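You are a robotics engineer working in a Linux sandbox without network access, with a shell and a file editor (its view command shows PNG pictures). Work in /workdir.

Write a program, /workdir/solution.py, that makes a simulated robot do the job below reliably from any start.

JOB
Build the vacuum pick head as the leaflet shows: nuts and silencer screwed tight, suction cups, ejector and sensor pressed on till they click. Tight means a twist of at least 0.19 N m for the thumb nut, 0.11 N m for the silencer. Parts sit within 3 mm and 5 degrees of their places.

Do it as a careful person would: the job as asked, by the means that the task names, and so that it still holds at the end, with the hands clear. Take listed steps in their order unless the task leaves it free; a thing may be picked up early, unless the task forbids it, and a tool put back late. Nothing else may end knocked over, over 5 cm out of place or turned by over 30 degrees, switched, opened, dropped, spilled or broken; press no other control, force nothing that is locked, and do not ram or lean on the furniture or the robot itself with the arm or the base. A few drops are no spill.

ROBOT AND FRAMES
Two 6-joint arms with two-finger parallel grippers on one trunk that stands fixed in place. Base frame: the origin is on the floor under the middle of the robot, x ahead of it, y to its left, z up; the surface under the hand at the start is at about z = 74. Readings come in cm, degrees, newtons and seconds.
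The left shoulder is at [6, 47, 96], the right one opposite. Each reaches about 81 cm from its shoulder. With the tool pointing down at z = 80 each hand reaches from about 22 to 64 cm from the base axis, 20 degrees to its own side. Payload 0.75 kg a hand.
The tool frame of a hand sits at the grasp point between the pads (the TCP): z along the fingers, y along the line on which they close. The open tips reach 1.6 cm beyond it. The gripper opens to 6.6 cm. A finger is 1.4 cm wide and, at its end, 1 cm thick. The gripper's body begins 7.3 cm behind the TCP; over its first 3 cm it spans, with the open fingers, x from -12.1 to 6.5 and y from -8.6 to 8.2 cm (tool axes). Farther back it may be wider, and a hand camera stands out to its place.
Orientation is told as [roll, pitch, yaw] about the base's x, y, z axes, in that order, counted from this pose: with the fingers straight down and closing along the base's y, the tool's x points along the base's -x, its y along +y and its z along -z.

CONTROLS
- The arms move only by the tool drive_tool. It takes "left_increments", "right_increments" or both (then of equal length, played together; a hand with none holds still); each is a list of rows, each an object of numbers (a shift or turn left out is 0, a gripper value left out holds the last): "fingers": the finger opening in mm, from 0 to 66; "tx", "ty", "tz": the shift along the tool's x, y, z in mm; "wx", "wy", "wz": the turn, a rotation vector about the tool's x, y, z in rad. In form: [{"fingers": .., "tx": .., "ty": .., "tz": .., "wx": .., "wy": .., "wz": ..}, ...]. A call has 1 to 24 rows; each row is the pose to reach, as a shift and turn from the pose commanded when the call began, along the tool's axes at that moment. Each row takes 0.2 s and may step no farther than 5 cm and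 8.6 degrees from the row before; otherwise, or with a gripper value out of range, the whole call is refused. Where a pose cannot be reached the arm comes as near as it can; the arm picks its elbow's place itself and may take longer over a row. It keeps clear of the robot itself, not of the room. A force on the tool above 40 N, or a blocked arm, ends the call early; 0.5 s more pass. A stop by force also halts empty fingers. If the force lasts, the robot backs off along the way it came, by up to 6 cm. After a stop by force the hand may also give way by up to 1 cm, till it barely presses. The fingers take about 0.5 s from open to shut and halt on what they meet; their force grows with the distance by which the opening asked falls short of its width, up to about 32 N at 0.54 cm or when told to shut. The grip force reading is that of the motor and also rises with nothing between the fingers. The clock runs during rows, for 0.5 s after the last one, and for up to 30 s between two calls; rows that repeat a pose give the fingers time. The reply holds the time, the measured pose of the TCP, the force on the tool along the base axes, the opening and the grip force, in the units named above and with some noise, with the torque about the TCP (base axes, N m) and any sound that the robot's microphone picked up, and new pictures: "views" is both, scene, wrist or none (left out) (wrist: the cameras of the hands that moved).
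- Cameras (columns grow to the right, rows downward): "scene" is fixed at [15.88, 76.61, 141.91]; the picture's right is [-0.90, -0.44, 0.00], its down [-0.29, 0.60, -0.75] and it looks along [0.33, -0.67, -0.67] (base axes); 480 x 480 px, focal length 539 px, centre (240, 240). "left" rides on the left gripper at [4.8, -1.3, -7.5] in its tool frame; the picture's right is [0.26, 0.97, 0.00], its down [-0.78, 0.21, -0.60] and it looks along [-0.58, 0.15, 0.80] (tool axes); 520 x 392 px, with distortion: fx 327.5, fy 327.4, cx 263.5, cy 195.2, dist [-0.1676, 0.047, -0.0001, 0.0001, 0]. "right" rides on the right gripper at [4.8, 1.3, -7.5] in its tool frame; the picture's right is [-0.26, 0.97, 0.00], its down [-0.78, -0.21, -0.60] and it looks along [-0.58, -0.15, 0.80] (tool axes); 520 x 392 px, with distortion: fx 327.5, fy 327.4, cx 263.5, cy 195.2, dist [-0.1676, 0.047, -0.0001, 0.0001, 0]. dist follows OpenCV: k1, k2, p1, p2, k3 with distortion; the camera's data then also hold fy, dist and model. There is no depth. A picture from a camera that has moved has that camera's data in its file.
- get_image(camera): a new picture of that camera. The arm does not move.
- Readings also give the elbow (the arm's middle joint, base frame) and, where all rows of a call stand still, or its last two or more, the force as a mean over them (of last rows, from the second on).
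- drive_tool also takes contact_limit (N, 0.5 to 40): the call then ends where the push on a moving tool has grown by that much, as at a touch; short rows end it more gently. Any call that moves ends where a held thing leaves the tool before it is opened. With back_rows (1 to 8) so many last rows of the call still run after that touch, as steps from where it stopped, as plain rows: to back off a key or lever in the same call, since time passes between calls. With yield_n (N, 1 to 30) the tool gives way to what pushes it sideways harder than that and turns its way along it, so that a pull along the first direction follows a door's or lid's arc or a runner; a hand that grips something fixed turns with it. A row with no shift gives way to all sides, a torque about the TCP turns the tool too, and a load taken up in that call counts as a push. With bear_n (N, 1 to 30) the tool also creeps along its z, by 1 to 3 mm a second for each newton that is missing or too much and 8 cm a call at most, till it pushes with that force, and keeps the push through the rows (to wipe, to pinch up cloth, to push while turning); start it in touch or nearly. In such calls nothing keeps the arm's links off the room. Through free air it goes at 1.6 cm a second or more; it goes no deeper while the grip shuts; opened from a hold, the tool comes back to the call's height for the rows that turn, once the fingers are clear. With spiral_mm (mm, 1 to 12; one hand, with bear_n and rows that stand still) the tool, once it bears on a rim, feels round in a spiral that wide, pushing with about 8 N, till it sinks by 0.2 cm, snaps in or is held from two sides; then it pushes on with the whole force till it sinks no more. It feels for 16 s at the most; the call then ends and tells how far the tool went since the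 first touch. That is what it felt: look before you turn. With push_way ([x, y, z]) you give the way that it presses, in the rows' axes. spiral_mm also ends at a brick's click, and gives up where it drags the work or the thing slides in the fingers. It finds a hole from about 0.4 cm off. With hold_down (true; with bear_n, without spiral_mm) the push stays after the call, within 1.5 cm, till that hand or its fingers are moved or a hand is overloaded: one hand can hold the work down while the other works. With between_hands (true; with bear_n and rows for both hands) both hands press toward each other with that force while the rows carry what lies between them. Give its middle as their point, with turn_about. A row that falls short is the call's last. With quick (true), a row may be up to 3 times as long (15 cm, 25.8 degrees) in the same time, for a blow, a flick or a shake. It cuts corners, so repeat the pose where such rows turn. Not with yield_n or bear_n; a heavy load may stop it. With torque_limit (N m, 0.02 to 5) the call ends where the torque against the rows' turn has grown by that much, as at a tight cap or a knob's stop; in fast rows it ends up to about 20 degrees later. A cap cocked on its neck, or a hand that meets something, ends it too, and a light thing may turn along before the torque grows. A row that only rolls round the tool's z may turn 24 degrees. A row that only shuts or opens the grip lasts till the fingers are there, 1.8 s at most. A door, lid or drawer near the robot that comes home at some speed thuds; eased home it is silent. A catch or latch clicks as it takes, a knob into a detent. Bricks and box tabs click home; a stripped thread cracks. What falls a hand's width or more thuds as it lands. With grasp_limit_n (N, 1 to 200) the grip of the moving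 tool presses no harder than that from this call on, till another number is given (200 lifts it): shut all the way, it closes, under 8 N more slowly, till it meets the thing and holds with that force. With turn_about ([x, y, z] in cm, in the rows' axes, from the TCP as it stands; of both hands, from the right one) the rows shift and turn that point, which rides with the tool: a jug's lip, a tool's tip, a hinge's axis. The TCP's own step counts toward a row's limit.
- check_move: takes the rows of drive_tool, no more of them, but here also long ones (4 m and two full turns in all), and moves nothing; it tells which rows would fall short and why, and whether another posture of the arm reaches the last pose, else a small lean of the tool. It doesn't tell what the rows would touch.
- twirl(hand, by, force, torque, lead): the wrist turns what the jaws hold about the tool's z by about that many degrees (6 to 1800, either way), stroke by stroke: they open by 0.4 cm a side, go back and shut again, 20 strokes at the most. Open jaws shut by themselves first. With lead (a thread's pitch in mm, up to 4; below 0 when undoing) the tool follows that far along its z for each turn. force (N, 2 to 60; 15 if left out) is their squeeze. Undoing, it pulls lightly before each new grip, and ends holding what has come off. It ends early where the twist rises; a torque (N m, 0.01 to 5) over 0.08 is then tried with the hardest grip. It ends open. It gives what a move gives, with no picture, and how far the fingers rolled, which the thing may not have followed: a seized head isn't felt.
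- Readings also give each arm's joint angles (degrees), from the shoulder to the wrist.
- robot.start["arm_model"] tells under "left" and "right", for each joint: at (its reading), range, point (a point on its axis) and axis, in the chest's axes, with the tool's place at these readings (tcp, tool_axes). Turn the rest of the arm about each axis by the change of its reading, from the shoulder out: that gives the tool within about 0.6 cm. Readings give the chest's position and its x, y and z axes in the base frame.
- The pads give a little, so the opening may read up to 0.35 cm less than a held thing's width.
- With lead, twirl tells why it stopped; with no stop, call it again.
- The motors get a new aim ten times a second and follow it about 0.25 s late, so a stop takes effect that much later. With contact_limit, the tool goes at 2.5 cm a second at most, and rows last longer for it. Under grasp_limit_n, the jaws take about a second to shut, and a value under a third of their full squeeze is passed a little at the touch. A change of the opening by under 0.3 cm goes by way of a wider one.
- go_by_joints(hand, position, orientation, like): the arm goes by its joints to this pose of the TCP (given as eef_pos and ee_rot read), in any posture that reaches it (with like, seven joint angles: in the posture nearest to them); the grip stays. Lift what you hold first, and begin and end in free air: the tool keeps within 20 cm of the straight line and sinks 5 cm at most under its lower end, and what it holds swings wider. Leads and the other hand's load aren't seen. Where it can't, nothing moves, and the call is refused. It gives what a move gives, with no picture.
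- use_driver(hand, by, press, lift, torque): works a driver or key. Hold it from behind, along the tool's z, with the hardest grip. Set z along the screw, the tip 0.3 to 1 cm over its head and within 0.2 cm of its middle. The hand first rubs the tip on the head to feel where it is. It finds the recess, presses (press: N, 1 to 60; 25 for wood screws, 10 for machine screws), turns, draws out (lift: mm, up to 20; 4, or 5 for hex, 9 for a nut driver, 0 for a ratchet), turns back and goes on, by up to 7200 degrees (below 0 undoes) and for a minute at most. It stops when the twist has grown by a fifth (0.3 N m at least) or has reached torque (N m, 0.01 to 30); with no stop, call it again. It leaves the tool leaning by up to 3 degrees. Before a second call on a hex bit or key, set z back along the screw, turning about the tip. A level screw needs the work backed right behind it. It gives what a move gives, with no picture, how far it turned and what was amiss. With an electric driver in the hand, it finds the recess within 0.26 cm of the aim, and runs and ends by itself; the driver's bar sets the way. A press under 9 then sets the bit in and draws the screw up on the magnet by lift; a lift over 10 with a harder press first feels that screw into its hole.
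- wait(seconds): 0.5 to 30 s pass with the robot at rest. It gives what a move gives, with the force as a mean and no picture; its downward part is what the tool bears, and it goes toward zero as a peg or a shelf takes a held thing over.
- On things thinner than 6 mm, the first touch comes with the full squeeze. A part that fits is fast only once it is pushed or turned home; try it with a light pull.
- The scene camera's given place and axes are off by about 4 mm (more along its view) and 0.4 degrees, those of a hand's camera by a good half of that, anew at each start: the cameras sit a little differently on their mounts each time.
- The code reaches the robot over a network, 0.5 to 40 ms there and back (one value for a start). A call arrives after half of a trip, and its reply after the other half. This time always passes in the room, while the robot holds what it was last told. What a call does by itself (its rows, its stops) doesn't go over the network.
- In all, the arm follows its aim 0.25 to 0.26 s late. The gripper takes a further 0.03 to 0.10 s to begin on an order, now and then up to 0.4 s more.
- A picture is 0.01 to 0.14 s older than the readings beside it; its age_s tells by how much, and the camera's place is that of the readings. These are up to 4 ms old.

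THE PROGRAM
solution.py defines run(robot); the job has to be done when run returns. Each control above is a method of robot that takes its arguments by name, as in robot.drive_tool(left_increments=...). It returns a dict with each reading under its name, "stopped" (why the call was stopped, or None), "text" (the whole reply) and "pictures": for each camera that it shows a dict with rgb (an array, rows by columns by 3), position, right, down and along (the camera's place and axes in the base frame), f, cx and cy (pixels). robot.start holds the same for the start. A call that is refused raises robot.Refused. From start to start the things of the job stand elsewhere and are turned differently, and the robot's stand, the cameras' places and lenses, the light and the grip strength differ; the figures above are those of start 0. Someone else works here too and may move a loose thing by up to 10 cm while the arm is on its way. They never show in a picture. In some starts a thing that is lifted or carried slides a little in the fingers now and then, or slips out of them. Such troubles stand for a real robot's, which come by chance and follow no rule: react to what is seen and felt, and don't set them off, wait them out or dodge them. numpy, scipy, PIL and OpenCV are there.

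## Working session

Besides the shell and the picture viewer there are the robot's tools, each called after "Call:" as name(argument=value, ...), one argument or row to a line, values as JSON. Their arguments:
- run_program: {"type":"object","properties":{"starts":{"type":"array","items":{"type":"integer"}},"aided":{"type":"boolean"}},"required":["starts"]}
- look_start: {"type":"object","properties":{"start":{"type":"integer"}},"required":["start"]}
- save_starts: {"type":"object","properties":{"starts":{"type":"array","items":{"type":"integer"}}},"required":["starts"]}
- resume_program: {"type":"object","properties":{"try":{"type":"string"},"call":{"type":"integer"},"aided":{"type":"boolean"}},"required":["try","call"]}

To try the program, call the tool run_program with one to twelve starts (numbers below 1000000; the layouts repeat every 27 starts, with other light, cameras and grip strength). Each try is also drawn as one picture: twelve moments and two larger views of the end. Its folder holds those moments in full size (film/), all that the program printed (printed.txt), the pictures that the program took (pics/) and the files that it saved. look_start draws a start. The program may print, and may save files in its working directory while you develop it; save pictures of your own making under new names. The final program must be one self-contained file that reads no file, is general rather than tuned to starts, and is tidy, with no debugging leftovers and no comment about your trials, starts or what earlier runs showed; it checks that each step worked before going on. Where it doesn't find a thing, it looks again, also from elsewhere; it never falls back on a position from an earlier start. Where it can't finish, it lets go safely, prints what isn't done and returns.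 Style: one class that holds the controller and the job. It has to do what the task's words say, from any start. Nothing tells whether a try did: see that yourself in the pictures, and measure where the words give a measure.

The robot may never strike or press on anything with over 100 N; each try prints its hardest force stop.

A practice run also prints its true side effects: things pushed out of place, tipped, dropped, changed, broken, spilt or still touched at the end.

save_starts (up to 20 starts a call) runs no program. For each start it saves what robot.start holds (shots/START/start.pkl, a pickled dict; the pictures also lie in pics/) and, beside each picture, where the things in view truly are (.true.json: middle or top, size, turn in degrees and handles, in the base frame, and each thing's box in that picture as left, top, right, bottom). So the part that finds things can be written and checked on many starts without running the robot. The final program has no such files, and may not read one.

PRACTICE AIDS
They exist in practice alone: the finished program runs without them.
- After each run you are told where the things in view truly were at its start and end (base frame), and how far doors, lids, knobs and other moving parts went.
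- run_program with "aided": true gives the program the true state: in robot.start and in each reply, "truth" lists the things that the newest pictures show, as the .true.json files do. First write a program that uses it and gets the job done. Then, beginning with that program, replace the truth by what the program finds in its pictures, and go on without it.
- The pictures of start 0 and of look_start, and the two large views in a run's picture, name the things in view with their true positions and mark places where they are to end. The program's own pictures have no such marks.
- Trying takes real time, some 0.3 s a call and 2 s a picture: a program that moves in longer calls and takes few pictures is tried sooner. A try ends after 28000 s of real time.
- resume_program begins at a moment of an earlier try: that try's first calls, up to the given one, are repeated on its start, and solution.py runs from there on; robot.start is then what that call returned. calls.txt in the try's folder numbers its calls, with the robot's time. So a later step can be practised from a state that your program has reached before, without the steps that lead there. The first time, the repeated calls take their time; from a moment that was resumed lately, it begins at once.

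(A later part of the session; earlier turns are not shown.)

```bash
cd /workdir && cat src/c_scene.py src/e_plan.py
```

```text
# ---------------------------------------------------------------------------- finding things

MAP_LOW, MAP_HIGH, MAP_STEP = np.array([4.0, -78.0]), np.array([98.0, 78.0]), 0.4
FLAT = firmness((0.05 * DEG, 0.05 * DEG, 4 * DEG), (1.0, 1.0, 0.03))


def map_points():
    axes = [np.arange(low, high, MAP_STEP) for low, high in zip(MAP_LOW, MAP_HIGH)]
    return np.stack(np.meshgrid(*axes, [TABLE], indexing="ij"), -1)[:, :, 0]


def mosaic(shots, z):
    """A map of the level z, each place from the camera most nearly over it, and where it is known."""
    points = map_points()
    rgb, nearest = np.zeros(points.shape, np.float32), np.full(points.shape[:2], np.inf)
    for shot in shots:
        view, known = top_view(shot, MAP_LOW, MAP_HIGH, z, MAP_STEP)
        away = np.where(known, norm(points[..., :2] - shot.camera[:2, 3]), np.inf)
        rgb[away < nearest] = view[away < nearest]
        nearest = np.minimum(nearest, away)
    return rgb, nearest < np.inf


def hues(rgb):
    """Brightness, and how green, how red and how yellow the colours are beside the table's."""
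    light = rgb.mean(-1)
    red, green, blue = np.moveaxis(rgb, -1, 0) / (light + 0.15)
    return light, green - np.maximum(red, blue), red - green, np.minimum(red, green) - blue


def outside(box, x, y):
    """How far places lie outside a box, seen from above."""
    (left, near, _), (right, far, _) = box
    return np.maximum(np.maximum(left - x, x - right), np.maximum(near - y, y - far))


def over(box, points, margin=0.0):
    return outside(box, points[..., 0], points[..., 1]) < -margin


def ringed(distance):
    """A pattern that asks for a feature within a shape, and for its lack round it."""
    return (distance < 0) - 0.7 * ((distance > 0.3) & (distance < 1.8))


def search_map(features, pattern, half, yaws, allowed=True):
    """The flat pose at which a pattern(x, y) best fits maps of features, and its merit up to 1."""
    cells = int(half / MAP_STEP)
    grid = MAP_STEP * np.moveaxis(np.mgrid[-cells:cells + 1, -cells:cells + 1], 0, -1)
    features = np.pad(np.dstack(features).astype(np.float32), ((cells,), (cells,), (0,)))
    best = (-np.inf, None)
    for yaw in yaws:
        weights = np.dstack(pattern(*np.moveaxis(grid @ turn(z=yaw)[:2, :2], -1, 0)))
        weights = (weights / np.abs(weights).sum()).astype(np.float32)
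        merits = np.where(allowed, cv2.matchTemplate(features, weights, cv2.TM_CCORR), -1)
        cell = np.unravel_index(merits.argmax(), merits.shape)
        if merits[cell] > best[0]:
            best = merits[cell], flat_pose(*(MAP_LOW + MAP_STEP * np.array(cell)), yaw)
    return best[1], best[0]


def search_body(shots, centre, radius, yaws, covered=False):
    """The flat pose near centre that best explains the blue and the black, and its merit.

    covered tells that the strip lies on the blue bar.
    """
    rgb, known = mosaic(shots, TABLE + 2.3)
    light = rgb.mean(2)
    tint = (rgb[..., 2] - rgb[..., 0]) / (3 * light + 0.3)
    blue = tint - np.median(np.append(tint[known & (light > 0.7)], 0)) > 0.075
    dark = ~blue & (light < 0.7)

    def pattern(x, y):
        bar = outside(BAR, x, y)
        return [(bar < 0) * np.where(covered & (bar < -0.5), -0.2, 1) - 0.3 * (abs(bar - 1.4) < 0.6),
                0.4 * (outside(BLOCK, x, y) < 0)]

    return search_map([(2 * blue - 1) * known, (2 * dark - 1) * known], pattern, 16, yaws,
                      norm(map_points()[..., :2] - centre[:2]) < radius)


def view_cost(shot, point):
    """The camera's distance from a point, and much more where it is partly hidden."""
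    ring = pixels_of(shot, point + hole(0, 0, 0, 2.2, 8)[0])
    return norm(shot.camera[:3, 3] - point) + 200 * (sample(shot.hidden, ring[None], 1) > 0).mean()


def nearest_shots(shots, point, count):
    """The best few views of a point."""
    costs = [view_cost(shot, point) for shot in shots]
    return [shots[i] for i in np.argsort(costs)[:count] if costs[i] <= max(90, min(costs))]


def fullest_shots(shots, points, count):
    """The few shots that show most of a large thing's points."""
    shares = [(sample(shot.hidden, pixels_of(shot, points)[None], 1) == 0).mean() for shot in shots]
    return [shots[i] for i in np.argsort(shares)[::-1][:count] if shares[i] >= 0.5 * max(shares)]


def find_table(shots):
    """The box of the table's top, as far back as the arms have work to do."""
    rgb, known = mosaic(shots, TABLE)
    light = np.ma.array(rgb.mean(2), mask=~known)
    x, y = map_points()[:, 0, 0], map_points()[0, :, 1]
    ahead = np.ma.median(light[:, np.abs(y) < 45], axis=1).filled(0)
    rise = (ahead[2:] - ahead[:-2]) * (x[1:-1] < 34) * (ahead[2:] > 0.7)
    near = x[1:-1][rise.argmax()]
    beside = np.ma.median(light[(x > near + 2) & (x < 80)], axis=0).filled(0) < 0.55
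    return ((near, y[beside & (y < -45)].max(initial=-65), 0),
            (79.0, y[beside & (y > 45)].min(initial=65), 0))


def find_leaflet(shots):
    """The leaflet, by the foot of its cream board; its frame lies at the middle of that foot."""
    rgb, known = mosaic(shots, TABLE)
    light, _, _, yellow = hues(rgb)
    cream = (light > 0.8) & (yellow > 0.035) & (yellow < 0.3)
    foot = ((-21, 0, 0), (21, 9, 0))

    def pattern(x, y):
        return [(y < 2.5) * ringed(outside(foot, x, y)) + 0.2 * (outside(foot, x, y) < 0)]

    pose, merit = search_map([(2 * cream - 1) * known], pattern, 24, np.arange(-125, -54) * DEG,
                             map_points()[..., 0] > 50)
    return Thing(LEAFLET, pose, merit)


def find_stand(shots, kind, table, others):
    """A dark stand of this kind: the likeliest dark patches are tried till its edges fit one."""
    shots = [masked(shot, others) for shot in shots]
    rgb, known = mosaic(shots, TABLE + 0.8)
    known &= over(table, map_points()) & (np.ptp(rgb, axis=2) < 0.2)
    tried, found = np.zeros_like(known), []

    def pattern(x, y):
        return [ringed(np.min([outside(box, x, y) for box in kind.boxes], 0))]

    for level in (0.66, 0.66, 0.8, 0.8, 0.55):
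        dark = np.clip((level - rgb.mean(2)) / 0.08, -1, 1) * known
        pose, _ = search_map([dark], pattern, 13, np.arange(-180, 0, 4) * DEG, ~tried)
        views = nearest_shots(shots, pose[:3, 3], 2)
        for yaw in (0, np.pi):
            fit = fit_thing(views, kind, pose @ turn(z=yaw), FLAT, (12, 8, 5, 3, 2))
            found.append(Thing(kind, fit.pose, fit.share))
        if max(map(merit_of, found)) > 0.8:
            break
        tried = (level == 0.66) & (norm(map_points() - pose[:3, 3]) < 5) & ~tried.any()
    return max(found, key=merit_of)


def find_strip(shots, table, others):
    rgb, known = mosaic([masked(shot, others) for shot in shots], TABLE + 1.5)
    light, _, _, yellow = hues(rgb)
    pale = np.clip(3 * (light - 1.05) + 12 * np.minimum(yellow - 0.03, 0.05), -1, 1)

    def pattern(x, y):
        return [ringed(outside(STRIP_BOX, x, y))]

    known &= over(table, map_points())
    pose, _ = search_map([pale * known], pattern, 16, np.arange(0, 180, 2) * DEG)
    views = []
    for x in (-9, 0, 9):
        views += [shot for shot in nearest_shots(shots, carry(pose, (x, 0, 1)), 2)
                  if not any(shot is view for view in views)]
    return fitted_strip(views, pose)


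def fitted_strip(shots, guess):
    """The strip about there: on the table, on its rest, or askew between the two."""
    flat, found = flat_pose(*guess[:2, 3], bearing(guess[:3, 0])), []
    for z, roll in ((0, 0), (1.2, 0), (0.65, 28), (0.65, -28)):
        prior = firmness(((3 if roll else 0.1) * DEG, 3 * DEG, 5 * DEG), (1.0, 1.0, 0.3))
        fit = fit_thing(shots, STRIP, flat @ shift(z=z) @ turn(roll * DEG), prior, (12, 8, 5, 3, 2))
        sunk = TABLE - (fit.pose[2, 3] if not roll else lowest_point(STRIP, fit.pose))
        pose = shift(z=sunk * (sunk > -0.3)) @ fit.pose
        found.append(Thing(STRIP, pose, fit.share - 0.05 * bool(roll)))
    return max(found, key=merit_of)


def lowest_point(kind, pose):
    if kind.profile:
        return carry(pose, rings_of(kind)[0])[:, 2].min()
    return min(carry(pose, corners_of(block(*box)))[:, 2].min() for box in kind.boxes)


def attitudes(kind, spins):
    """The ways a part may stand or lie, upright first, each turned in so many steps."""
    spins = [turn(z=2 * np.pi * i / spins) for i in range(spins)]
    standing = spins[:1] if kind.profile else spins[:len(spins) // 2]
    rolls = [np.eye(4)] + [turn(z=np.pi / 2)] * (not kind.profile)
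    return (standing + [spin @ turn(np.pi) for spin in standing]
            + [spin @ turn(tilt * DEG) @ roll for spin in spins for tilt in kind.lying
               for roll in rolls])


def resting(kind, attitude, place, floor):
    """The pose of a part in this attitude with its middle over the place."""
    pose = shift(*place[:2]) @ attitude @ inverse(kind.solids[0].pose)
    return shift(z=floor - lowest_point(kind, pose)) @ pose


def floors_at(stands, place, margin):
    """The levels that a part may stand on at about this place."""
    depth = min([outside(stand.kind.boxes[0], *carry(inverse(stand.pose), place)[:2])
                 for stand in stands if stand.kind in TRAYS], default=99)
    return [TABLE] * bool(depth > -margin) + [TABLE + STEM_TRAY[1][2]] * bool(depth < margin)


def oddity(part, stands):
    """How much less likely this pose of a part is than standing upright."""
    tilt = angle_between(part.pose[:3, 2], UP) / DEG
    lowest = lowest_point(part.kind, part.pose)
    afloat = min(abs(lowest - floor) for floor in floors_at(stands, middle_of(part), 0.7))
    askew = min(abs(tilt - usual) for usual in (0, 180) + part.kind.lying)
    return 0.12 * (tilt > 10) + 0.4 * max(afloat - 0.15, 0) + 0.01 * max(askew - 8, 0)


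def recognise(shots, kind, sighting, stands):
    """The pose of a part of this kind that best explains what is seen along a line of sight.

    sighting(z) gives the place where that line crosses the level z.
    """
    reach = min(0.9 * shots[0].lens[0] / norm(shots[0].camera[:3, 3] - sighting(TABLE)), 16)
    found = []
    for attitude in attitudes(kind, 12):
        standing = abs(attitude[2, 2]) > 0.99
        if attitude[2, 2] < 0.99 and max(map(merit_of, found)) > 0.78:
            break
        for floor in floors_at(stands, sighting(TABLE + 1.8), 1.5):
            middle = sighting(middle_of(Thing(kind, resting(kind, attitude, (0, 0), floor)))[2])
            guess = resting(kind, attitude, middle, floor)
            tilt = 0.2 * DEG if standing else 3 * DEG
            prior = firmness((tilt, tilt, 20 * DEG), (1, 1, 0.05 if standing else 0.1))
            fit = fit_thing(shots, kind, guess, about(guess, middle, prior),
                            (reach, reach * 0.7, reach * 0.4, 3, 2))
            found.append(Thing(kind, fit.pose, fit.share - oddity(Thing(kind, fit.pose), stands)))
    return max(found, key=merit_of)


def blobs_of(mask, scale, least):
    """The middles of the patches that have about a part's size."""
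    mask = cv2.morphologyEx(mask.astype(np.uint8), cv2.MORPH_CLOSE, np.ones((5, 5), np.uint8))
    _, _, stats, middles = cv2.connectedComponentsWithStats(mask)
    return [middle for area, middle in zip(stats[1:, cv2.CC_STAT_AREA], middles[1:])
            if least < area / scale[int(middle[1]), int(middle[0])] ** 2 < 30]


def bores_in(shot, light, free):
    """Pixels that are dark amid an even, lighter ring of a nut's size."""
    soft = cv2.GaussianBlur(light, (0, 0), 1.0)
    darkest = (soft == cv2.erode(soft, np.ones((7, 7), np.uint8))) & free
    darkest &= cv2.morphologyEx(soft, cv2.MORPH_BLACKHAT, np.ones((21, 21), np.uint8)) > 0.08
    pixels = np.argwhere(darkest)[:, ::-1]
    if not len(pixels):
        return []
    rings = on_level(shot, pixels, TABLE + 1.6)[:, None] + hole(0, 0, 0, 0.8, 12)[0]
    around = np.sort(sample(light, pixels_of(shot, rings)), 1)
    dimmest, brightest, inside = around[:, 1], around[:, -2], light[darkest]
    return pixels[(inside < 0.85 * dimmest) & (dimmest > 0.6)
                  & (brightest - dimmest < 0.8 * (dimmest - inside))]


def spots_in(shot, known, table):
    """Pixels that show something new on the table, each with the kinds that it may be."""
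    light, green, red, yellow = hues(cv2.GaussianBlur(shot.rgb, (0, 0), 0.8))
    ground = on_level(shot, np.dstack(np.indices(light.shape)[::-1]), TABLE + 1)
    scale = shot.lens[0] / norm(ground - shot.camera[:3, 3])
    free = over(table, ground) & (scale > 5)
    free &= masked(shot, known, 3).hidden == 0
    tints = ((green > 0.14, (CUP,)), (red > 0.4, (EJECTOR,)),
             ((yellow > 0.22) & (red < 0.4) & (green < 0.1), (STEM, SENSOR)))
    plain = free & (grown(np.any([mask for mask, _ in tints], 0).astype(np.uint8), 4) == 0)
    spots = [(pixel, kinds) for mask, kinds in tints for pixel in blobs_of(mask & free, scale, 0.8)]
    cream = plain & (yellow > 0.04) & (light > 0.6)
    spots += [(pixel, (SILENCER,)) for pixel in blobs_of(cream, scale, 1.5)]
    return spots + [(pixel, (NUT,)) for pixel in bores_in(shot, light, plain)]


def find_parts(shots, known, stands, table):
    """The small loose parts that the shots show, the likeliest first."""
    spots = [(shot, pixel, kinds) for shot in shots for pixel, kinds in spots_in(shot, known, table)]

    def awkwardness(spot):
        shot, pixel, kinds = spot
        place = on_level(shot, pixel, TABLE + 1.5)
        return (NUT in kinds, view_cost(shot, place))

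    parts = []
    for shot, pixel, kinds in sorted(spots, key=awkwardness):
        line = np.array([on_level(shot, pixel, TABLE + z) for z in np.arange(0.5, 4.6, 0.5)])
        if room_at([part for part in parts if part.merit > 0.35], line).min() > 0.5:
            views = [shot] + [view for view in nearest_shots(shots, line[2], 2) if view is not shot][:1]
            parts.append(max((recognise(views, kind, partial(on_level, shot, pixel), stands)
                              for kind in kinds), key=merit_of))
    return sorted(parts, key=merit_of, reverse=True)
    # ------------------------------------------------------------------------ what stands where

    def mounted(self):
        return [Thing(seat.kind, self.body @ seat.pose) for seat in self.filled]

    def things(self, *without):
        """All that is known to stand on the table, but for the given loose things."""
        body = [] if self.body is None else [Thing(BODY, self.body)]
        loose = [part for part in self.loose if part not in without]
        return [PEDESTAL] + body + self.mounted() + self.fixtures + loose

    def stands(self):
        return [thing for thing in self.fixtures if thing.kind in STANDS]

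    def wanted(self, kind):
        return sum(seat.kind is kind and seat not in self.filled for seat in SEATS)

    def overview(self, count):
        """Pictures of the whole table from both hands, from other places for each count."""
        ahead, aside, spin = ((0, 0, 0), (6, -6, -20), (3, 10, 15))[count % 3]
        shots = []
        for hand in sorted(HANDS, key=lambda name: abs(self.tool(name)[1, 3])):
            for x, y, height, yaw, lean in OVERVIEW:
                tool = leaning_tool(x + ahead * (x < 45), SIDE[hand] * (y + aside), TABLE + height,
                                    SIDE[hand] * (yaw + spin) * DEG, lean * DEG)
                if np.isfinite(self.posture_cost(hand, tool)):
                    self.travel(hand, tool, fingers=6.6)
                    shots.append(self.look(hand))
        return shots

    def refit_body(self, shots, reaches=(10, 6, 4, 2, 2)):
        """Corrects the body's place; tells whether the shots show it there."""
        shots = [masked(shot, self.mounted(), 2) for shot in shots]
        fit = fit_thing(shots, BODY, self.body,
                        firmness((0.05 * DEG, 0.05 * DEG, 2 * DEG), (0.5, 0.5, 0.005)), reaches)
        note("  body", vector_of(inverse(self.body) @ fit.pose)[2:5] * (57.3, 1, 1), fit.count, round(fit.share, 2))  #D
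        if fit.share > 0.5 and fit.count > 40:
            self.body = flat_pose(*fit.pose[:2, 3], bearing(fit.pose[:3, 0]))
        return fit.share > 0.5 and fit.count > 40

    def outline(self):
        return carry(self.body, body_edge_sets()[0][0][::4])

    def find_body(self, shots):
        """Finds the body in shots, where it was or else wherever it has gone."""
        if self.refit_body(fullest_shots(shots, self.outline(), 3)):
            return
        before = self.body
        found, _ = search_body(shots, self.body[:3, 3], 25, np.arange(0, 360, 4) * DEG,
                               not self.wanted(STRIP))
        for self.body in (found, before):
            if self.refit_body(self.views(self.outline(), (28, 40)), (14, 10, 6, 4, 2, 2)):
                return
        raise Setback("the body is not to be seen")

    def survey(self):
        """Finds everything on the table anew."""
        shots = self.overview(self.surveys)
        self.surveys += 1
        self.table = find_table(shots)
        self.find_body(shots)
        self.fixtures, self.loose = [find_leaflet(shots)], []
        if self.wanted(STRIP):
            self.loose = [find_strip(shots, self.table, self.things())]
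        for kind in STANDS:
            self.fixtures.append(find_stand(shots, kind, self.table, self.things()))
        self.fixtures = [thing for thing in self.fixtures if thing.merit > 0.3]
        self.loose += self.new_parts(shots, self.table)
        note("survey", report(self))  #D

    def new_parts(self, shots, area):
        """The small loose parts that the shots show within an area."""
        large = [thing for thing in self.things() if thing.kind not in TRAYS
                 and (thing not in self.loose or thing.kind is STRIP)]
        parts = find_parts(shots, large, self.stands(), area)
        return [part for i, part in enumerate(parts) if part.merit > (
            0.3 if sum(other.kind is part.kind for other in parts[:i]) < self.wanted(part.kind)
            else 0.55)]

    def inspect(self, part):
        """Looks closely at a part and its neighbours; returns it as it now is, if it is there."""
        middle = middle_of(part)
        if part.kind is STRIP:
            shots = self.views(points_of(part), (22, 34))
            self.loose[self.loose.index(part)] = fitted_strip(shots, part.pose)
        else:
            shots = self.views(middle + hole(0, 0, 0, 3.5, 8)[0], (17, 24))
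        for stand in self.stands():
            fit = fit_thing([masked(shot, self.loose) for shot in shots], stand.kind, stand.pose,
                            FLAT, (12, 8, 4, 2))
            if fit.share > 0.65 and fit.count > 60:
                stand.pose = fit.pose
        area = np.clip([middle - 9, middle + 9], *self.table)
        found = self.new_parts(shots, area)
        self.loose = found + [old for old in self.loose if old.kind is STRIP or not (
            room_at(found, middle_of(old)) < 0.8 or over(area, middle_of(old), 2)
            and min(view_cost(shot, middle_of(old)) for shot in shots) < 40)]
        note("inspect", part.kind.name, middle, report(self, found + [p for p in self.loose if p.kind is STRIP is part.kind]))  #D
        return min((new for new in self.loose if new.kind is part.kind and new is not part
                    and new.merit > 0.4 and norm(middle_of(new) - middle) < 3.5),
                   key=lambda new: norm(middle_of(new) - middle), default=None)

    # ------------------------------------------------------------------------ planning

    def tool_costs(self, tools, widths, things, seat=None, least=0.18):
        """How awkward and how cramped it is to come to tool poses, indexed [hand, grasp, spin].

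        At a screwed seat the tool must be upright and have room for whole turns.
        """
        raised = shift(z=3.5 + (seat.travel if seat else 0)) @ tools
        costs = np.array([np.maximum(self.posture_cost(hand, tools), self.posture_cost(hand, raised))
                          for hand in HANDS])
        reached = np.isfinite(costs).any(0)
        screwed = seat is not None and seat.twist > 0
        if screwed:
            costs[:, tools[..., 2, 2] > -np.cos(5 * DEG)] = np.inf
            reached[:] = np.isfinite(costs).any((0, 2))[:, None]
        rooms = np.full(reached.shape, 1.0)
        for width in np.unique(widths):
            which = reached & (widths == width)[:, None]
            ways = np.array([tools[which], tools[which] @ shift(z=-2.5)])
            rooms[which] = gripper_room(ways, width - 0.2, width + OPENING, things, 1.0).min(0)
        if screwed:
            rooms[:] = rooms.min(1, keepdims=True)
        costs += np.where(rooms > least, 4 * excess(0.7, rooms), np.inf)
        return costs * (1 if seat is None else 1.5)

    def handling_costs(self, kind, pose, things, seat=None):
        """The cost of holding a part in this pose, indexed [hand, grasp, spin]."""
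        tools, widths, own = grasps_of(kind)
        return self.tool_costs(pose @ tools, widths, things, seat) + own[:, None] / 2

    def resting_places(self, kind, things, ways, count, side=0.0):
        """For each way of resting, some well spread poses with free room, at about y = side."""
        places = np.array([(x, y, TABLE) for x in np.arange(self.table[0][0] + 4, 62, 2.0)
                           for y in np.arange(-56, 57, 2.0)])
        along = np.linspace(-1, 1, 9)[:, None] * excess(kind.solids[0].half[0], 1.4)
        poses = []
        for attitude in ways:
            line = places[:, None] + along * attitude[:3, 0]
            room = room_at(things, line + UP, 6.0).min(1) * over(self.table, line, 3).all(1)
            merits = np.where(room > 3.2, room, -np.inf) - 0.08 * norm(places[:, :2] - (34, side))
            for _ in range(count):
                if merits.max() > -np.inf:
                    place = places[merits.argmax()]
                    poses.append(resting(kind, attitude, place, TABLE))
                    merits[norm(places - place) < 9] = -np.inf
        return poses

    def best_move(self, source, rests, tables, onward):
        """The cheapest move to one of the rests, given their costs and what follows on each."""
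        totals = source.min(2) + tables + np.reshape(onward, (-1, 1, 1))
        rest, hand, grasp = np.unravel_index(totals.argmin(), totals.shape)
        return Move(totals.min(), HANDS[hand], grasp, source[hand, grasp].argmin(), rests[rest])

    def way_to_seat(self, part, seat, things, effort=3):
        """The first move of a part's cheapest way to its seat, if need be by rests on the table."""
        kind = part.kind
        source = self.handling_costs(kind, part.pose, things)
        rests = [None]
        tables = [self.handling_costs(kind, self.body @ seat.pose, things, seat).min(2)]
        ways = attitudes(kind, 24 if kind is STRIP else 8)
        upright = [way for way in ways if way[2, 2] > 0.9]
        lying = [way for way in ways if abs(way[2, 2]) < 0.2]
        for more, count in (([], 0), (upright, 4 + 8 // len(upright)), (lying, 3))[:effort]:
            for rest in self.resting_places(kind, things, more, count):
                rests.append(rest)
                tables.append(self.handling_costs(kind, rest, things).min(2))
            steps = np.array([(table + np.array(tables)).min((1, 2)) for table in tables]) + 4
            onward = np.r_[0, np.full(len(rests) - 1, np.inf)]
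            for _ in range(3):
                onward = np.minimum(onward, (steps + onward).min(1))
            move = self.best_move(source, rests, np.array(tables), onward)
            if move.cost < 9 or np.isinf(source).all() or np.isinf(tables[0]).all():
                break
        return move

    def way_aside(self, part, keep_clear=()):
        """The move that takes a part to a free place away from the given things."""
        things = self.things(part)
        ways = [way for way in attitudes(part.kind, 24 if part.kind is STRIP else 8)
                if way[2, 2] > 0.9 or abs(way[2, 2] - part.pose[2, 2]) < 0.3]
        rests = self.resting_places(part.kind, things + list(keep_clear), ways, 2 + 6 // len(ways),
                                    0.7 * part.pose[1, 3])
        if not rests:
            raise Setback("there is no free place on the table")
        tables = [self.handling_costs(part.kind, rest, things).min(2) for rest in rests]
        return self.best_move(self.handling_costs(part.kind, level(part), things), rests,
                              np.array(tables), [3 * (rest[2, 2] < 0.9) for rest in rests])

    def overreach(self, bodies):
        """How far the farthest screwed seat lies beyond an upright hand's reach, for each pose."""
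        seats = carry_all(bodies, np.array([seat.pose[:3, 3] for seat in SEATS if seat.twist]))
        spans = [norm((seats - self.shoulder[hand])[..., :2]) for hand in HANDS]
        return np.min(spans, 0).max(-1) - UPRIGHT_REACH

    def way_of_body(self):
        """The least drag that brings the screwed seats in reach, and the parts in its way."""
        slides = np.array(list(product(range(-22, 5), range(-16, 17), BODY_TURNS)))
        place = np.r_[self.body[:2, 3], bearing(self.body[:3, 0])]
        goals = flat_poses(place + slides * (1, 1, DEG))
        corners = carry_all(goals, corners_of(BODY.solids[0]))
        good = (self.overreach(goals) < -1.5) & over(self.table, corners, 0.5).all(1)
        slides, goals = slides[good], goals[good]
        stages = np.linalg.inv(flat_poses(place + np.linspace(0, slides * (1, 1, DEG), 7, axis=1)))
        costs, blockers = norm(slides[:, :2]) + 0.2 * np.abs(slides[:, 2]), {}
        for thing in self.fixtures + self.loose:
            points = carry_all(stages, points_of(thing))
            room = outside(PLATE, points[..., 0], points[..., 1]).min(2)
            blockers[thing] = room.min(1) < np.minimum(room[:, 0] - 0.2, 1.3)
            costs += np.where(blockers[thing], 6 if thing in self.loose else np.inf, 0)
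        for i in np.argsort(costs)[:min(60, np.isfinite(costs).sum())]:
            in_way = [part for part in self.loose if blockers[part][i]]
            others = [thing for thing in self.fixtures + self.loose if thing not in in_way]
            source, table = (self.handling_costs(BODY, pose, others + [Thing(BODY_BUT_BAR, pose)])
                             for pose in (self.body, goals[i]))
            move = self.best_move(source, [goals[i]], table.min(2)[None], 0)
            if move.cost < np.inf:
                return move, in_way
        raise Setback("the body cannot be brought within reach")
```

```bash
cd /workdir && cat src/d_ctrl.py
```

```text
# ---------------------------------------------------------------------------- controller and job

# Rows of x, y on the hand's own side, height over the table, yaw and lean.
OVERVIEW = ((22, 48, 30, 0, -10), (22, 28, 30, 0, -10), (22, 8, 30, 0, -10), (40, 6, 25, -15, 10),
            (48, 20, 25, 0, 10), (50, 44, 25, 0, 10))
BODY_TURNS = (0, -8, 8, -16, 16, -24, 24, -36, 36, -50, 50, -65, 65, -80, 80)
STROKE = 150 * DEG
# Where a part is tried on its seat: outward from the shoulder, and across.
PECKS = ((0, 0), (-0.17, 0), (0.17, 0), (0, 0.17), (0, -0.17), (-0.3, 0.14), (0.3, -0.14),
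         (-0.3, -0.14), (0.3, 0.14))


class Unfinished(Exception):
    """The job cannot go on."""


class Setback(Exception):
    """One attempt at a step has failed; the step may be tried again."""


@dataclass
class Load:
    """A part in a hand: its pose in the tool's axes, and that pose as the camera last saw it."""
    hand: str
    kind: Kind
    width: float
    pose: np.ndarray
    seen: np.ndarray


@dataclass
class Move:
    """How a part is to be taken, and the rest that it goes to, unless it goes to its seat."""
    cost: float
    hand: str
    grasp: int
    spin: int
    rest: np.ndarray


class PickHeadBuilder:
    """Calibrates both arms on the body, finds the parts and mounts them in the leaflet's order."""

    def __init__(self, robot):
        self.robot = robot
        self.state = dict(robot.start)
        self.random = np.random.default_rng(0)
        self.shoulder = {hand: np.add(robot.start["chest position"],
                                      robot.start["arm_model"][hand]["point"][1])
                         for hand in HANDS}
        self.aim = {hand: self.resting_aim(hand) for hand in HANDS}
        self.stated_mount = {
            hand: inverse(self.reading(hand)) @ self.stated_camera(robot.start["pictures"][hand])
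            for hand in HANDS}
        self.mount = dict(self.stated_mount)
        self.offsets = {hand: np.zeros(6) for hand in HANDS}
        self.grey = {name: self.table_grey(picture["rgb"])
                     for name, picture in robot.start["pictures"].items()}
        self.lens, self.blind = {}, {}
        for hand in HANDS:
            shot = self.shot_from(hand, robot.start["pictures"][hand])
            self.lens[hand], self.blind[hand] = shot.lens, grown(shot.hidden, 6)
            cv2.rectangle(self.blind[hand], (0, 0), shot.hidden.shape[::-1], 1, 30)
        self.body = None
        self.table = ((20.0, -65.0, 0.0), (79.0, 65.0, 0.0))
        self.fixtures = [Thing(UNSEEN, flat_pose(60, 0, -90 * DEG))]
        self.loose, self.filled, self.finished = [], [], []
        self.load = None
        self.sounds = ""
        self.surveys = self.patience = 0
        self.trouble = None

    # ------------------------------------------------------------------------ readings

    def call(self, control, **arguments):
        reply = getattr(self.robot, control)(**arguments)
        self.state.update(reply)
        self.sounds += "".join(line for line in reply["text"].splitlines() if "heard" in line)
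        return reply

    def reading(self, hand):
        """The tool's pose as the motors tell it."""
        pose = shift(*self.state[hand + "_eef_pos"])
        pose[:3, :3] = Rotation.from_euler("xyz", self.state[hand + "_ee_rot"], True).as_matrix()
        return pose @ TOOL_DOWN

    def resting_aim(self, hand):
        """The likely command of an arm at rest: the pose read, less the arm's sag."""
        joints = arm_joints(self.shoulder[hand], self.reading(hand))
        return arm_chain(self.shoulder[hand], joints - (0, 0.72 * DEG, 0, 0, 0, 0))[0]

    def joints(self, hand):
        angles = np.delete(self.state[hand + "_joint angles"], 2) * DEG
        angles[[0, 3, 5]] *= -SIDE[hand]
        return angles

    def gap(self, hand):
        return self.state[hand + "_finger_gap"]

    def corrected(self, hand, joints, reading):
        """The true pose of the tool for this reading."""
        true, read = (arm_chain(self.shoulder[hand], joints + extra)[0]
                      for extra in (self.offsets[hand], 0))
        return true @ inverse(read) @ reading

    def tool(self, hand):
        return self.corrected(hand, self.joints(hand), self.reading(hand))

    def joints_for(self, hand, tools):
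        """What the joints read when the tool truly has this pose, or these poses."""
        return arm_joints(self.shoulder[hand], tools) - self.offsets[hand]

    def posture_cost(self, hand, tools):
        """How awkward tool poses are for an arm; infinite where it does not reach them."""
        joints = self.joints_for(hand, tools)
        _, _, elbow, roll, pitch, spin = np.moveaxis(joints, -1, 0) / DEG
        cost = (4 * (1 + tools[..., 2, 2]) + (excess(52, elbow) / 20) ** 2
                + (excess(32, pitch) / 14) ** 2 + (excess(np.abs(roll), 30) / 50) ** 2
                + (spin / 250) ** 2)
        within = ((joints > JOINT_LOW) & (joints < JOINT_HIGH)).all(-1)
        return np.where(within & (tools[..., 2, 2] < -0.5), cost, np.inf)

    # ------------------------------------------------------------------------ pictures

    @staticmethod
    def stated_camera(picture):
        pose = shift(*picture["position"])
        axes = np.array([picture[axis] for axis in ("right", "down", "along")]).T
        pose[:3, :3] = Rotation.from_matrix(axes).as_matrix()
        return pose

    @staticmethod
    def table_grey(rgb):
        """The commonest colour among a picture's brighter pixels."""
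        colours = rgb[::4, ::4].reshape(-1, 3).astype(float)
        colours = colours[colours.mean(1) > 0.55 * np.percentile(colours.mean(1), 90)]
        grey = np.median(colours, 0)
        for width in (40, 25, 15, 15):
            weights = np.exp(-(norm(colours - grey) / width) ** 2) + 1e-12
            grey = weights @ colours / weights.sum()
        return grey

    def shot_from(self, name, picture):
        rgb = (picture["rgb"] / self.grey[name]).astype(np.float32)
        lens = (picture["f"], picture.get("fy", picture["f"]), picture["cx"], picture["cy"],
                *picture.get("dist", (0, 0))[:2])
        if name not in HANDS:
            return Shot(rgb, lens, self.stated_camera(picture), np.zeros(rgb.shape[:2], np.uint8))
        hidden = finger_mask(lens, rgb.shape[:2], self.mount[name], self.gap(name), 2)
        return Shot(rgb, lens, self.tool(name) @ self.mount[name], hidden, name,
                    self.joints(name), self.reading(name), self.gap(name))

    def look(self, name):
        return self.shot_from(name, self.call("get_image", camera=name)["pictures"][name])

    # ------------------------------------------------------------------------ motion

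    def send(self, hand, steps, fingers, **options):
        """Commands these small motions from the present aim, one a row."""
        rows = [dict(zip(("wx", "wy", "wz", "tx", "ty", "tz"),
                         map(float, step * np.array([1, 1, 1, 10, 10, 10])))) for step in steps]
        if fingers is not None:
            rows[0]["fingers"] = float(np.clip(10 * fingers, 0, 66))
        try:
            reply = self.call("drive_tool", **{hand + "_increments": rows}, **options)
        except self.robot.Refused as refusal:
            raise Setback(f"a move was refused: {refusal}") from refusal
        if "hand out of reach" in reply["text"] and not reply["stopped"]:
            reply = dict(reply, stopped="a pose is out of reach")
        if not reply["stopped"]:
            self.aim[hand] = self.aim[hand] @ motion(steps[-1])
        elif "commanded pose is now the measured one" in reply["stopped"]:
            self.aim[hand] = self.reading(hand)
        else:
            self.aim[hand] = self.resting_aim(hand)
        return reply

    def drive(self, hand, aims, fingers=None, **options):
        """Commands these poses, one a row; returns the reply of the last call."""
        for first in range(0, len(aims), 20):
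            steps = [vector_of(inverse(self.aim[hand]) @ aim) for aim in aims[first:first + 20]]
            reply = self.send(hand, steps, fingers, **options)
            if reply["stopped"]:
                break
        return reply

    def roll(self, hand, angle, fingers=None, **options):
        """Turns the last joint alone to this angle, once the fingers have had time to open."""
        way = angle - arm_joints(self.shoulder[hand], self.aim[hand])[5]
        angles = np.linspace(0, way, 2 + int(abs(way) / (23.5 * DEG)))[1:]
        angles = np.r_[[0, 0] * (fingers is not None), angles, way]
        return self.send(hand, np.outer(angles, (0, 0, 1, 0, 0, 0)), fingers, **options)

    def follow(self, hand, path, pace=4.0, rest=1, push=None, **options):
        """Leads the joints along a path of readings, at pace cm a row, allowing for friction.

        With push, a force in base axes, the commands end as far beyond the path as gives that
        force. Without, the way is free, and what the joints miss corrects the known command.
        """
        shoulder = self.shoulder[hand]
        place, command = self.joints_for(hand, self.tool(hand)), arm_joints(shoulder, self.aim[hand])
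        stations, moved = [command], np.zeros(6, bool)
        for goal in path:
            moving = np.abs(goal - place) > SMALLEST_TRIM
            command = np.where(moving, goal + joint_lead(goal, goal > place), command)
            place, moved = np.where(moving, goal, place), moved | moving
            stations.append(command)
        if push is not None:
            stations.append(command + self.levers(hand)[3:].T @ push / JOINT_STIFFNESS)
        reply = self.drive(hand, self.rows_along(hand, stations, pace, rest), **options)
        if push is None and not reply["stopped"]:
            miss = self.joints_for(hand, self.tool(hand)) - place
            self.aim[hand] = arm_chain(shoulder, command + 0.8 * miss * moved)[0]
        return reply

    def rows_along(self, hand, stations, pace, rest):
        """Poses along a path of joint commands, no farther apart than a row may step."""
        dense = np.concatenate([np.linspace(a, b, 2 + int(np.abs(b - a).max() / (1.0 * DEG)))[1:]
                                for a, b in zip(stations, stations[1:])])
        poses = [self.aim[hand]] + [arm_chain(self.shoulder[hand], joints)[0] for joints in dense]
        rows = [poses[0]]
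        for pose, following in zip(poses[1:], poses[2:]):
            step = inverse(rows[-1]) @ following
            if norm(step[:3, 3]) > pace or np.trace(step) < 2 + 2 * np.cos(8.3 * DEG):
                rows.append(pose)
        return rows[1:] + [poses[-1]] * (1 + rest)

    def slide(self, hand, tool, pace=2.0, **options):
        """Moves the tool straight to a nearby pose."""
        start = self.tool(hand)
        whole = vector_of(inverse(start) @ tool)
        count = 1 + int(max(norm(whole[3:]) / 1.5, norm(whole[:3]) / (6 * DEG)))
        path = self.joints_for(hand, np.array([start @ motion(whole * (i + 1) / count)
                                               for i in range(count)]))
        if np.isnan(path).any():
            raise Setback("a pose is out of reach")
        return self.follow(hand, path, pace, **options)

    def settle(self, hand, tool, across=0.06, upright=0.2, tries=6):
        """Trims the joints till the tool truly rests at the pose.

        Once height and lean are right, only the joints with little friction are used.
        """
        for attempt in range(tries + 1):
            now = self.tool(hand)
            miss = np.r_[vector_of(tool @ inverse(now))[:3], tool[:3, 3] - now[:3, 3]]
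            roughly = abs(miss[5]) < upright and norm(miss[:2]) < 1.1 * DEG
            if roughly and norm(miss[3:5]) < across and abs(miss[2]) < (0.2 + 3 * across) * DEG:
                return True
            if attempt == tries:
                return False
            place = self.joints_for(hand, now)
            free, rows = ([0, 4, 5], [2, 3, 4]) if roughly else (list(range(6)),) * 2
            change = np.zeros(6)
            change[free] = np.linalg.solve(self.levers(hand)[np.ix_(rows, free)], miss[rows])
            if not np.abs(change).max() < 12 * DEG:
                raise Setback("the arm does not come to its pose")
            if self.follow(hand, [place + change], 2.0, 0)["stopped"]:
                return False

    def reach(self, hand, tool, across, upright, tries=3, pace=2.0):
        """Brings the tool straight to a nearby pose in free air, and trims it there."""
        stopped = self.slide(hand, tool, pace)["stopped"]
        if not stopped:
            self.settle(hand, tool, across, upright, tries)
        if stopped or norm((tool - self.tool(hand))[:3, 3]) > 0.8:
            raise Setback("the hand did not get to its place")

    def bear_down(self, hand, force):
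        """Presses down harder by this force, without a move aside."""
        return self.follow(hand, [], 0.3, 2, -force * UP)

    def levers(self, hand):
        """The tool's small motion about its own place for a radian of each joint, as columns."""
        tool, screws = arm_chain(self.shoulder[hand], self.joints(hand) + self.offsets[hand])
        return adjoint(shift(*-tool[:3, 3])) @ screws

    def relax(self, hand):
        """Commands the pose that the arm has, so that it presses on nothing."""
        joints = self.joints_for(hand, self.tool(hand))
        sag = (joint_lead(joints, True) + joint_lead(joints, False)) * (0, 0.28, 0.5, 0.5, 0.5, 0.5)
        stations = [arm_joints(self.shoulder[hand], self.aim[hand]), joints + sag]
        self.drive(hand, self.rows_along(hand, stations, 1.0, 0))

    def set_fingers(self, hand, gap, squeeze=200):
        return self.drive(hand, [self.aim[hand]] * 2, fingers=gap, grasp_limit_n=squeeze)

    def way_is_clear(self, hand, tools):
        """Whether a path soon rises above the parts, and keeps off all that is known."""
        load = () if self.load is None or self.load.hand != hand else points_of(self.load)
        places = tools[:, :3, 3]
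        for things, wanted, slope in (([], 9.5, 0.6), (self.things(), 2.5, 0.2)):
            room = gripper_room(tools, min(self.gap(hand), 4), 6.6 if self.load is None
                                else self.gap(hand), things, wanted, load)
            ends = [room[end] + slope * norm((places - places[end])[:, :2]) for end in (0, -1)]
            if (room < np.minimum(np.minimum(*ends), wanted) - 0.5).any():
                return False
        return True

    def swing_to(self, hand, tool, **options):
        """Moves the tool to a pose by the joints, the shoulder lifting it as far as is needed."""
        shoulder, offsets = self.shoulder[hand], self.offsets[hand]
        start, end = self.joints_for(hand, np.array([self.tool(hand), tool]))
        if np.isnan(end).any():
            raise Setback("a pose is out of reach")
        lifts = sorted(product((0, 5, 10, 16, 24, 34), repeat=2), key=sum)
        for first, last in DEG * np.multiply.outer(lifts, (0, -1, 0, 0, 0, 0)):
            path = [start, start + first, end + last, end]
            joints = np.concatenate([np.linspace(a, b, 2 + int(np.abs(b - a).max() / (3 * DEG)))
                                     for a, b in zip(path, path[1:])])
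            if self.way_is_clear(hand, np.array([arm_chain(shoulder, row + offsets)[0]
                                                 for row in joints])):
                break
        else:
            note("no clear way")  #D
            path = [start, start + first / 2, end + last / 2, end]
        reply = self.follow(hand, path[1:], **options)
        if reply["stopped"]:
            raise Setback("the arm was stopped on its way: " + reply["stopped"])

    def park(self, hand):
        """Takes a hand out of the other one's way, over its own side of the table."""
        rest = leaning_tool(*self.shoulder[hand][:2] + (24, 0), TABLE + 26)
        if norm(self.tool(hand)[:3, 3] - rest[:3, 3]) > 4:
            self.swing_to(hand, rest)

    def travel(self, hand, tool, **options):
        self.park(HANDS[1 - HANDS.index(hand)])
        self.swing_to(hand, tool, **options)

    # ------------------------------------------------------------------------ vantage points

    def vantages(self, hand, points, distances, count):
        """Tool poses in free air that show the points; their lines of sight, shares and costs."""
        target, draw = points.mean(0), partial(self.random.uniform, size=count)
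        angles = np.c_[draw(-180, 180), draw(0, 55), draw(-180, 180)]
        tools = np.tile(np.eye(4), (count, 1, 1))
        tools[:, :3, :3] = Rotation.from_euler("ZYZ", angles, True).as_matrix() @ TOOL_DOWN[:3, :3]
        lines = unit(sight_lines(self.lens[hand], np.c_[draw(215, 305), draw(70, 230)]))
        lines = np.einsum("nij,nj->ni", (tools @ self.mount[hand])[:, :3, :3], lines)
        tools[:, :3, 3] = (target - lines * draw(*distances)[:, None]
                           - (tools @ self.mount[hand])[:, :3, 3])
        costs = self.posture_cost(hand, tools)
        good = np.flatnonzero(np.isfinite(costs) & (lines[:, 2] < -0.55))[:200]
        good = good[(gripper_room(tools[good], 4.0, 6.6, self.things(), 3.0) > 2.5)
                    & (tools[good, 2, 3] > TABLE + 8.5)]
        cameras = tools[good] @ self.mount[hand]
        pixels = project(self.lens[hand], carry_all(np.linalg.inv(cameras), points))
        shares = (sample(self.blind[hand], pixels, 1) == 0).mean(1) if len(good) else good
        return tools[good], lines[good], shares, costs[good]

    def view(self, points, distances, earlier=(), slope=60 * DEG, hands=HANDS):
        """Takes a picture of the points from about this slope, and unlike the earlier ones."""
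        target, choices = points.mean(0), []
        for hand in [shot.hand for shot in earlier[:1]] or hands:
            tools, lines, shares, costs = self.vantages(hand, points, distances, 2500)
            blocked = room_at(self.things(), target - lines[:, None] * np.arange(3.5, 12)[:, None], 1.0)
            costs += 8 * (1 - shares) + 3 * (1 - blocked.min(1)).clip(0, 1)
            costs += 2.5 * np.abs(np.arcsin(-lines[:, 2]) - slope)
            costs += 0.6 * np.abs(self.joints_for(hand, tools) - self.joints(hand)).max(1)
            for shot in earlier:
                costs += 7 * excess(0.6, norm(lines - unit(target - shot.camera[:3, 3])))
            choices += [(cost, hand, tool) for cost, tool in zip(costs, tools)]
        if not choices:
            raise Setback("a place cannot be looked at")
        _, hand, tool = min(choices, key=lambda choice: choice[0])
        self.travel(hand, tool, fingers=6.6)
        return self.look(hand)

    def views(self, points, distances):
        first = self.view(points, distances)
        return [first, self.view(points, distances, [first])]

    # ------------------------------------------------------------------------ calibration

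    def calibration_slopes(self, hand, joints, body):
        """How the body's pose, as seen, changes with joint offsets, camera mount and body."""
        tool, screws = arm_chain(self.shoulder[hand], joints + self.offsets[hand])
        slopes = np.zeros((6, 27))
        first = 12 * HANDS.index(hand)
        slopes[:, first:first + 6] = -adjoint(inverse(body)) @ screws
        slopes[:, first + 6:first + 12] = -adjoint(inverse(body) @ tool @ self.mount[hand])
        slopes[2:5, 24:] = np.eye(3)
        return slopes

    def solve_calibration(self, views, finger_fits):
        """Fits joint offsets, camera mounts and the body's place to all views of the body.

        Returns the covariance of the result and each view's misfit.
        """
        joint_prior = np.diag(1 / (np.array([1.5, 1.0, 1.5, 3.0, 3.0, 3.0]) * DEG) ** 2)
        mount_prior = firmness(0.25 * DEG, (0.15, 0.15, 0.35))
        for _ in range(8):
            information, pull, misfits = np.zeros((27, 27)), np.zeros(27), []
            information[24:, 24:] = np.diag([10, 0.05, 0.05])
            for first, hand in zip((0, 12), HANDS):
                arm, mount = slice(first, first + 6), slice(first + 6, first + 12)
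                information[arm, arm] += joint_prior
                pull[arm] -= joint_prior @ self.offsets[hand]
                ties = [(self.stated_mount[hand], mount_prior)] + finger_fits[hand]
                for target, weight in ties:
                    information[mount, mount] += weight
                    pull[mount] += weight @ vector_of(inverse(self.mount[hand]) @ target)
            for shot, local, weight in views:
                camera = self.corrected(shot.hand, shot.joints, shot.reading) @ self.mount[shot.hand]
                miss = vector_of(inverse(self.body) @ camera @ local)
                slopes = self.calibration_slopes(shot.hand, shot.joints, self.body)
                misfits.append(np.sqrt(miss @ weight @ miss / 6))
                weight = weight / (1 + (misfits[-1] / 3) ** 2)
                information += slopes.T @ weight @ slopes
                pull += slopes.T @ weight @ miss
            change = np.linalg.solve(information, pull)
            for first, hand in zip((0, 12), HANDS):
                self.offsets[hand] = self.offsets[hand] + change[first:first + 6]
                self.mount[hand] = self.mount[hand] @ motion(change[first + 6:first + 12])
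            self.body = self.body @ motion(np.r_[0, 0, change[24:], 0])
        return np.linalg.inv(information), np.array(misfits)

    def fit_fingers(self, shot):
        """The camera's mount as the outline of the fingers shows it, and its information."""
        bare = replace(shot, camera=np.eye(4), hidden=np.zeros_like(shot.hidden))
        fit = fit_model([bare], finger_edges, inverse(self.mount[shot.hand]),
                        firmness(0.3 * DEG, 0.4), (14, 8, 4, 2, 2))
        if fit.share < 0.6:
            return []
        spread = np.linalg.inv(fit.information + firmness(5 * DEG, 5.0))
        spread += np.linalg.inv(firmness(0.5 * DEG, 0.04))
        to_camera = adjoint(fit.pose)
        return [(inverse(fit.pose), np.linalg.inv(to_camera @ spread @ to_camera.T))]

    def sight_body(self, shot, spread, search):
        """The body's pose in the axes of a camera known only to this spread, and its weight."""
        camera = self.corrected(shot.hand, shot.joints, shot.reading) @ self.mount[shot.hand]
        shots, guess = [replace(shot, camera=camera)], self.body
        if search:
            yaws = bearing(self.body[:3, 0]) + np.arange(-12, 13, 3) * DEG
            guess, _ = search_body(shots, self.body[:3, 3], 12, yaws)
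        prior = np.linalg.inv(spread + np.linalg.inv(firmness(1 * DEG, 1.0 if search else 0.3)))
        fit = fit_model(shots, partial(body_edges, details=False), guess, prior, (16, 10, 6, 4))
        fit = fit_model(shots, body_edges, fit.pose, firmness(10 * DEG, 5.0), (5, 3, 2, 2))
        if fit.share < 0.6 or fit.count < 100:
            return []
        local = inverse(camera) @ fit.pose
        to_body = adjoint(inverse(local))
        spread = to_body @ np.linalg.inv(firmness(0.06 * DEG, 0.03)) @ to_body.T
        spread += 2 * np.linalg.inv(fit.information + firmness(10 * DEG, 5.0))
        return [(shot, local, np.linalg.inv(spread))]

    def locate_body(self, shots):
        """Finds the body roughly; tells whether the shots show it."""
        body, merit = search_body(shots, (45, 0), 36, np.arange(0, 360, 6) * DEG)
        note("body", body[:2, 3], bearing(body[:3, 0]) / DEG, merit)  #D
        self.body = body if merit > 0.45 else None
        return merit > 0.45

    def calibrate(self):
        """Learns how far the joints' readings and the cameras' stated places are off."""
        shots, views, finger_fits = [], [], {hand: [] for hand in HANDS}
        covariance, _ = self.solve_calibration(views, finger_fits)
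        for hand in sorted(HANDS, key=lambda name: -SIDE[name] * self.body[1, 3]):
            for _ in range(14):
                good = sum(shot.hand == hand for shot, _, _ in views)
                tools, _, shares, costs = self.vantages(hand, self.outline(), (24, 46), 6000)
                tools = tools[(shares >= min(0.9, shares.max(initial=0))) & (costs < 4)]
                if good == 7 or not len(tools):
                    break
                slopes = [self.calibration_slopes(hand, joints, self.body)
                          for joints in self.joints_for(hand, tools)]
                spreads = [slope @ covariance @ slope.T for slope in slopes]
                gains = np.linalg.slogdet(np.eye(6) + firmness(0.15 * DEG, 0.06) @ spreads)[1]
                choice = np.argmax(gains - 0.04 * norm(tools[:, :3, 3] - self.body[:3, 3]))
                self.travel(hand, tools[choice], fingers=6.6 if good < 5 else 4.0)
                shots.append(self.look(hand))
                finger_fits[hand] += self.fit_fingers(shots[-1])
                views += self.sight_body(shots[-1], spreads[choice], True)
                covariance, _ = self.solve_calibration(views, finger_fits)
        views = [view for shot in shots for view in self.sight_body(shot, np.zeros((6, 6)), False)]
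        _, misfits = self.solve_calibration(views, finger_fits)
        note("calibrated", len(shots), misfits, self.body[:2, 3], bearing(self.body[:3, 0]) / DEG, [self.offsets[h] / DEG for h in HANDS])  #D
        return all(sum(misfit < 3.5 for (shot, _, _), misfit in zip(views, misfits)
                       if shot.hand == hand) >= 5 for hand in HANDS)
```

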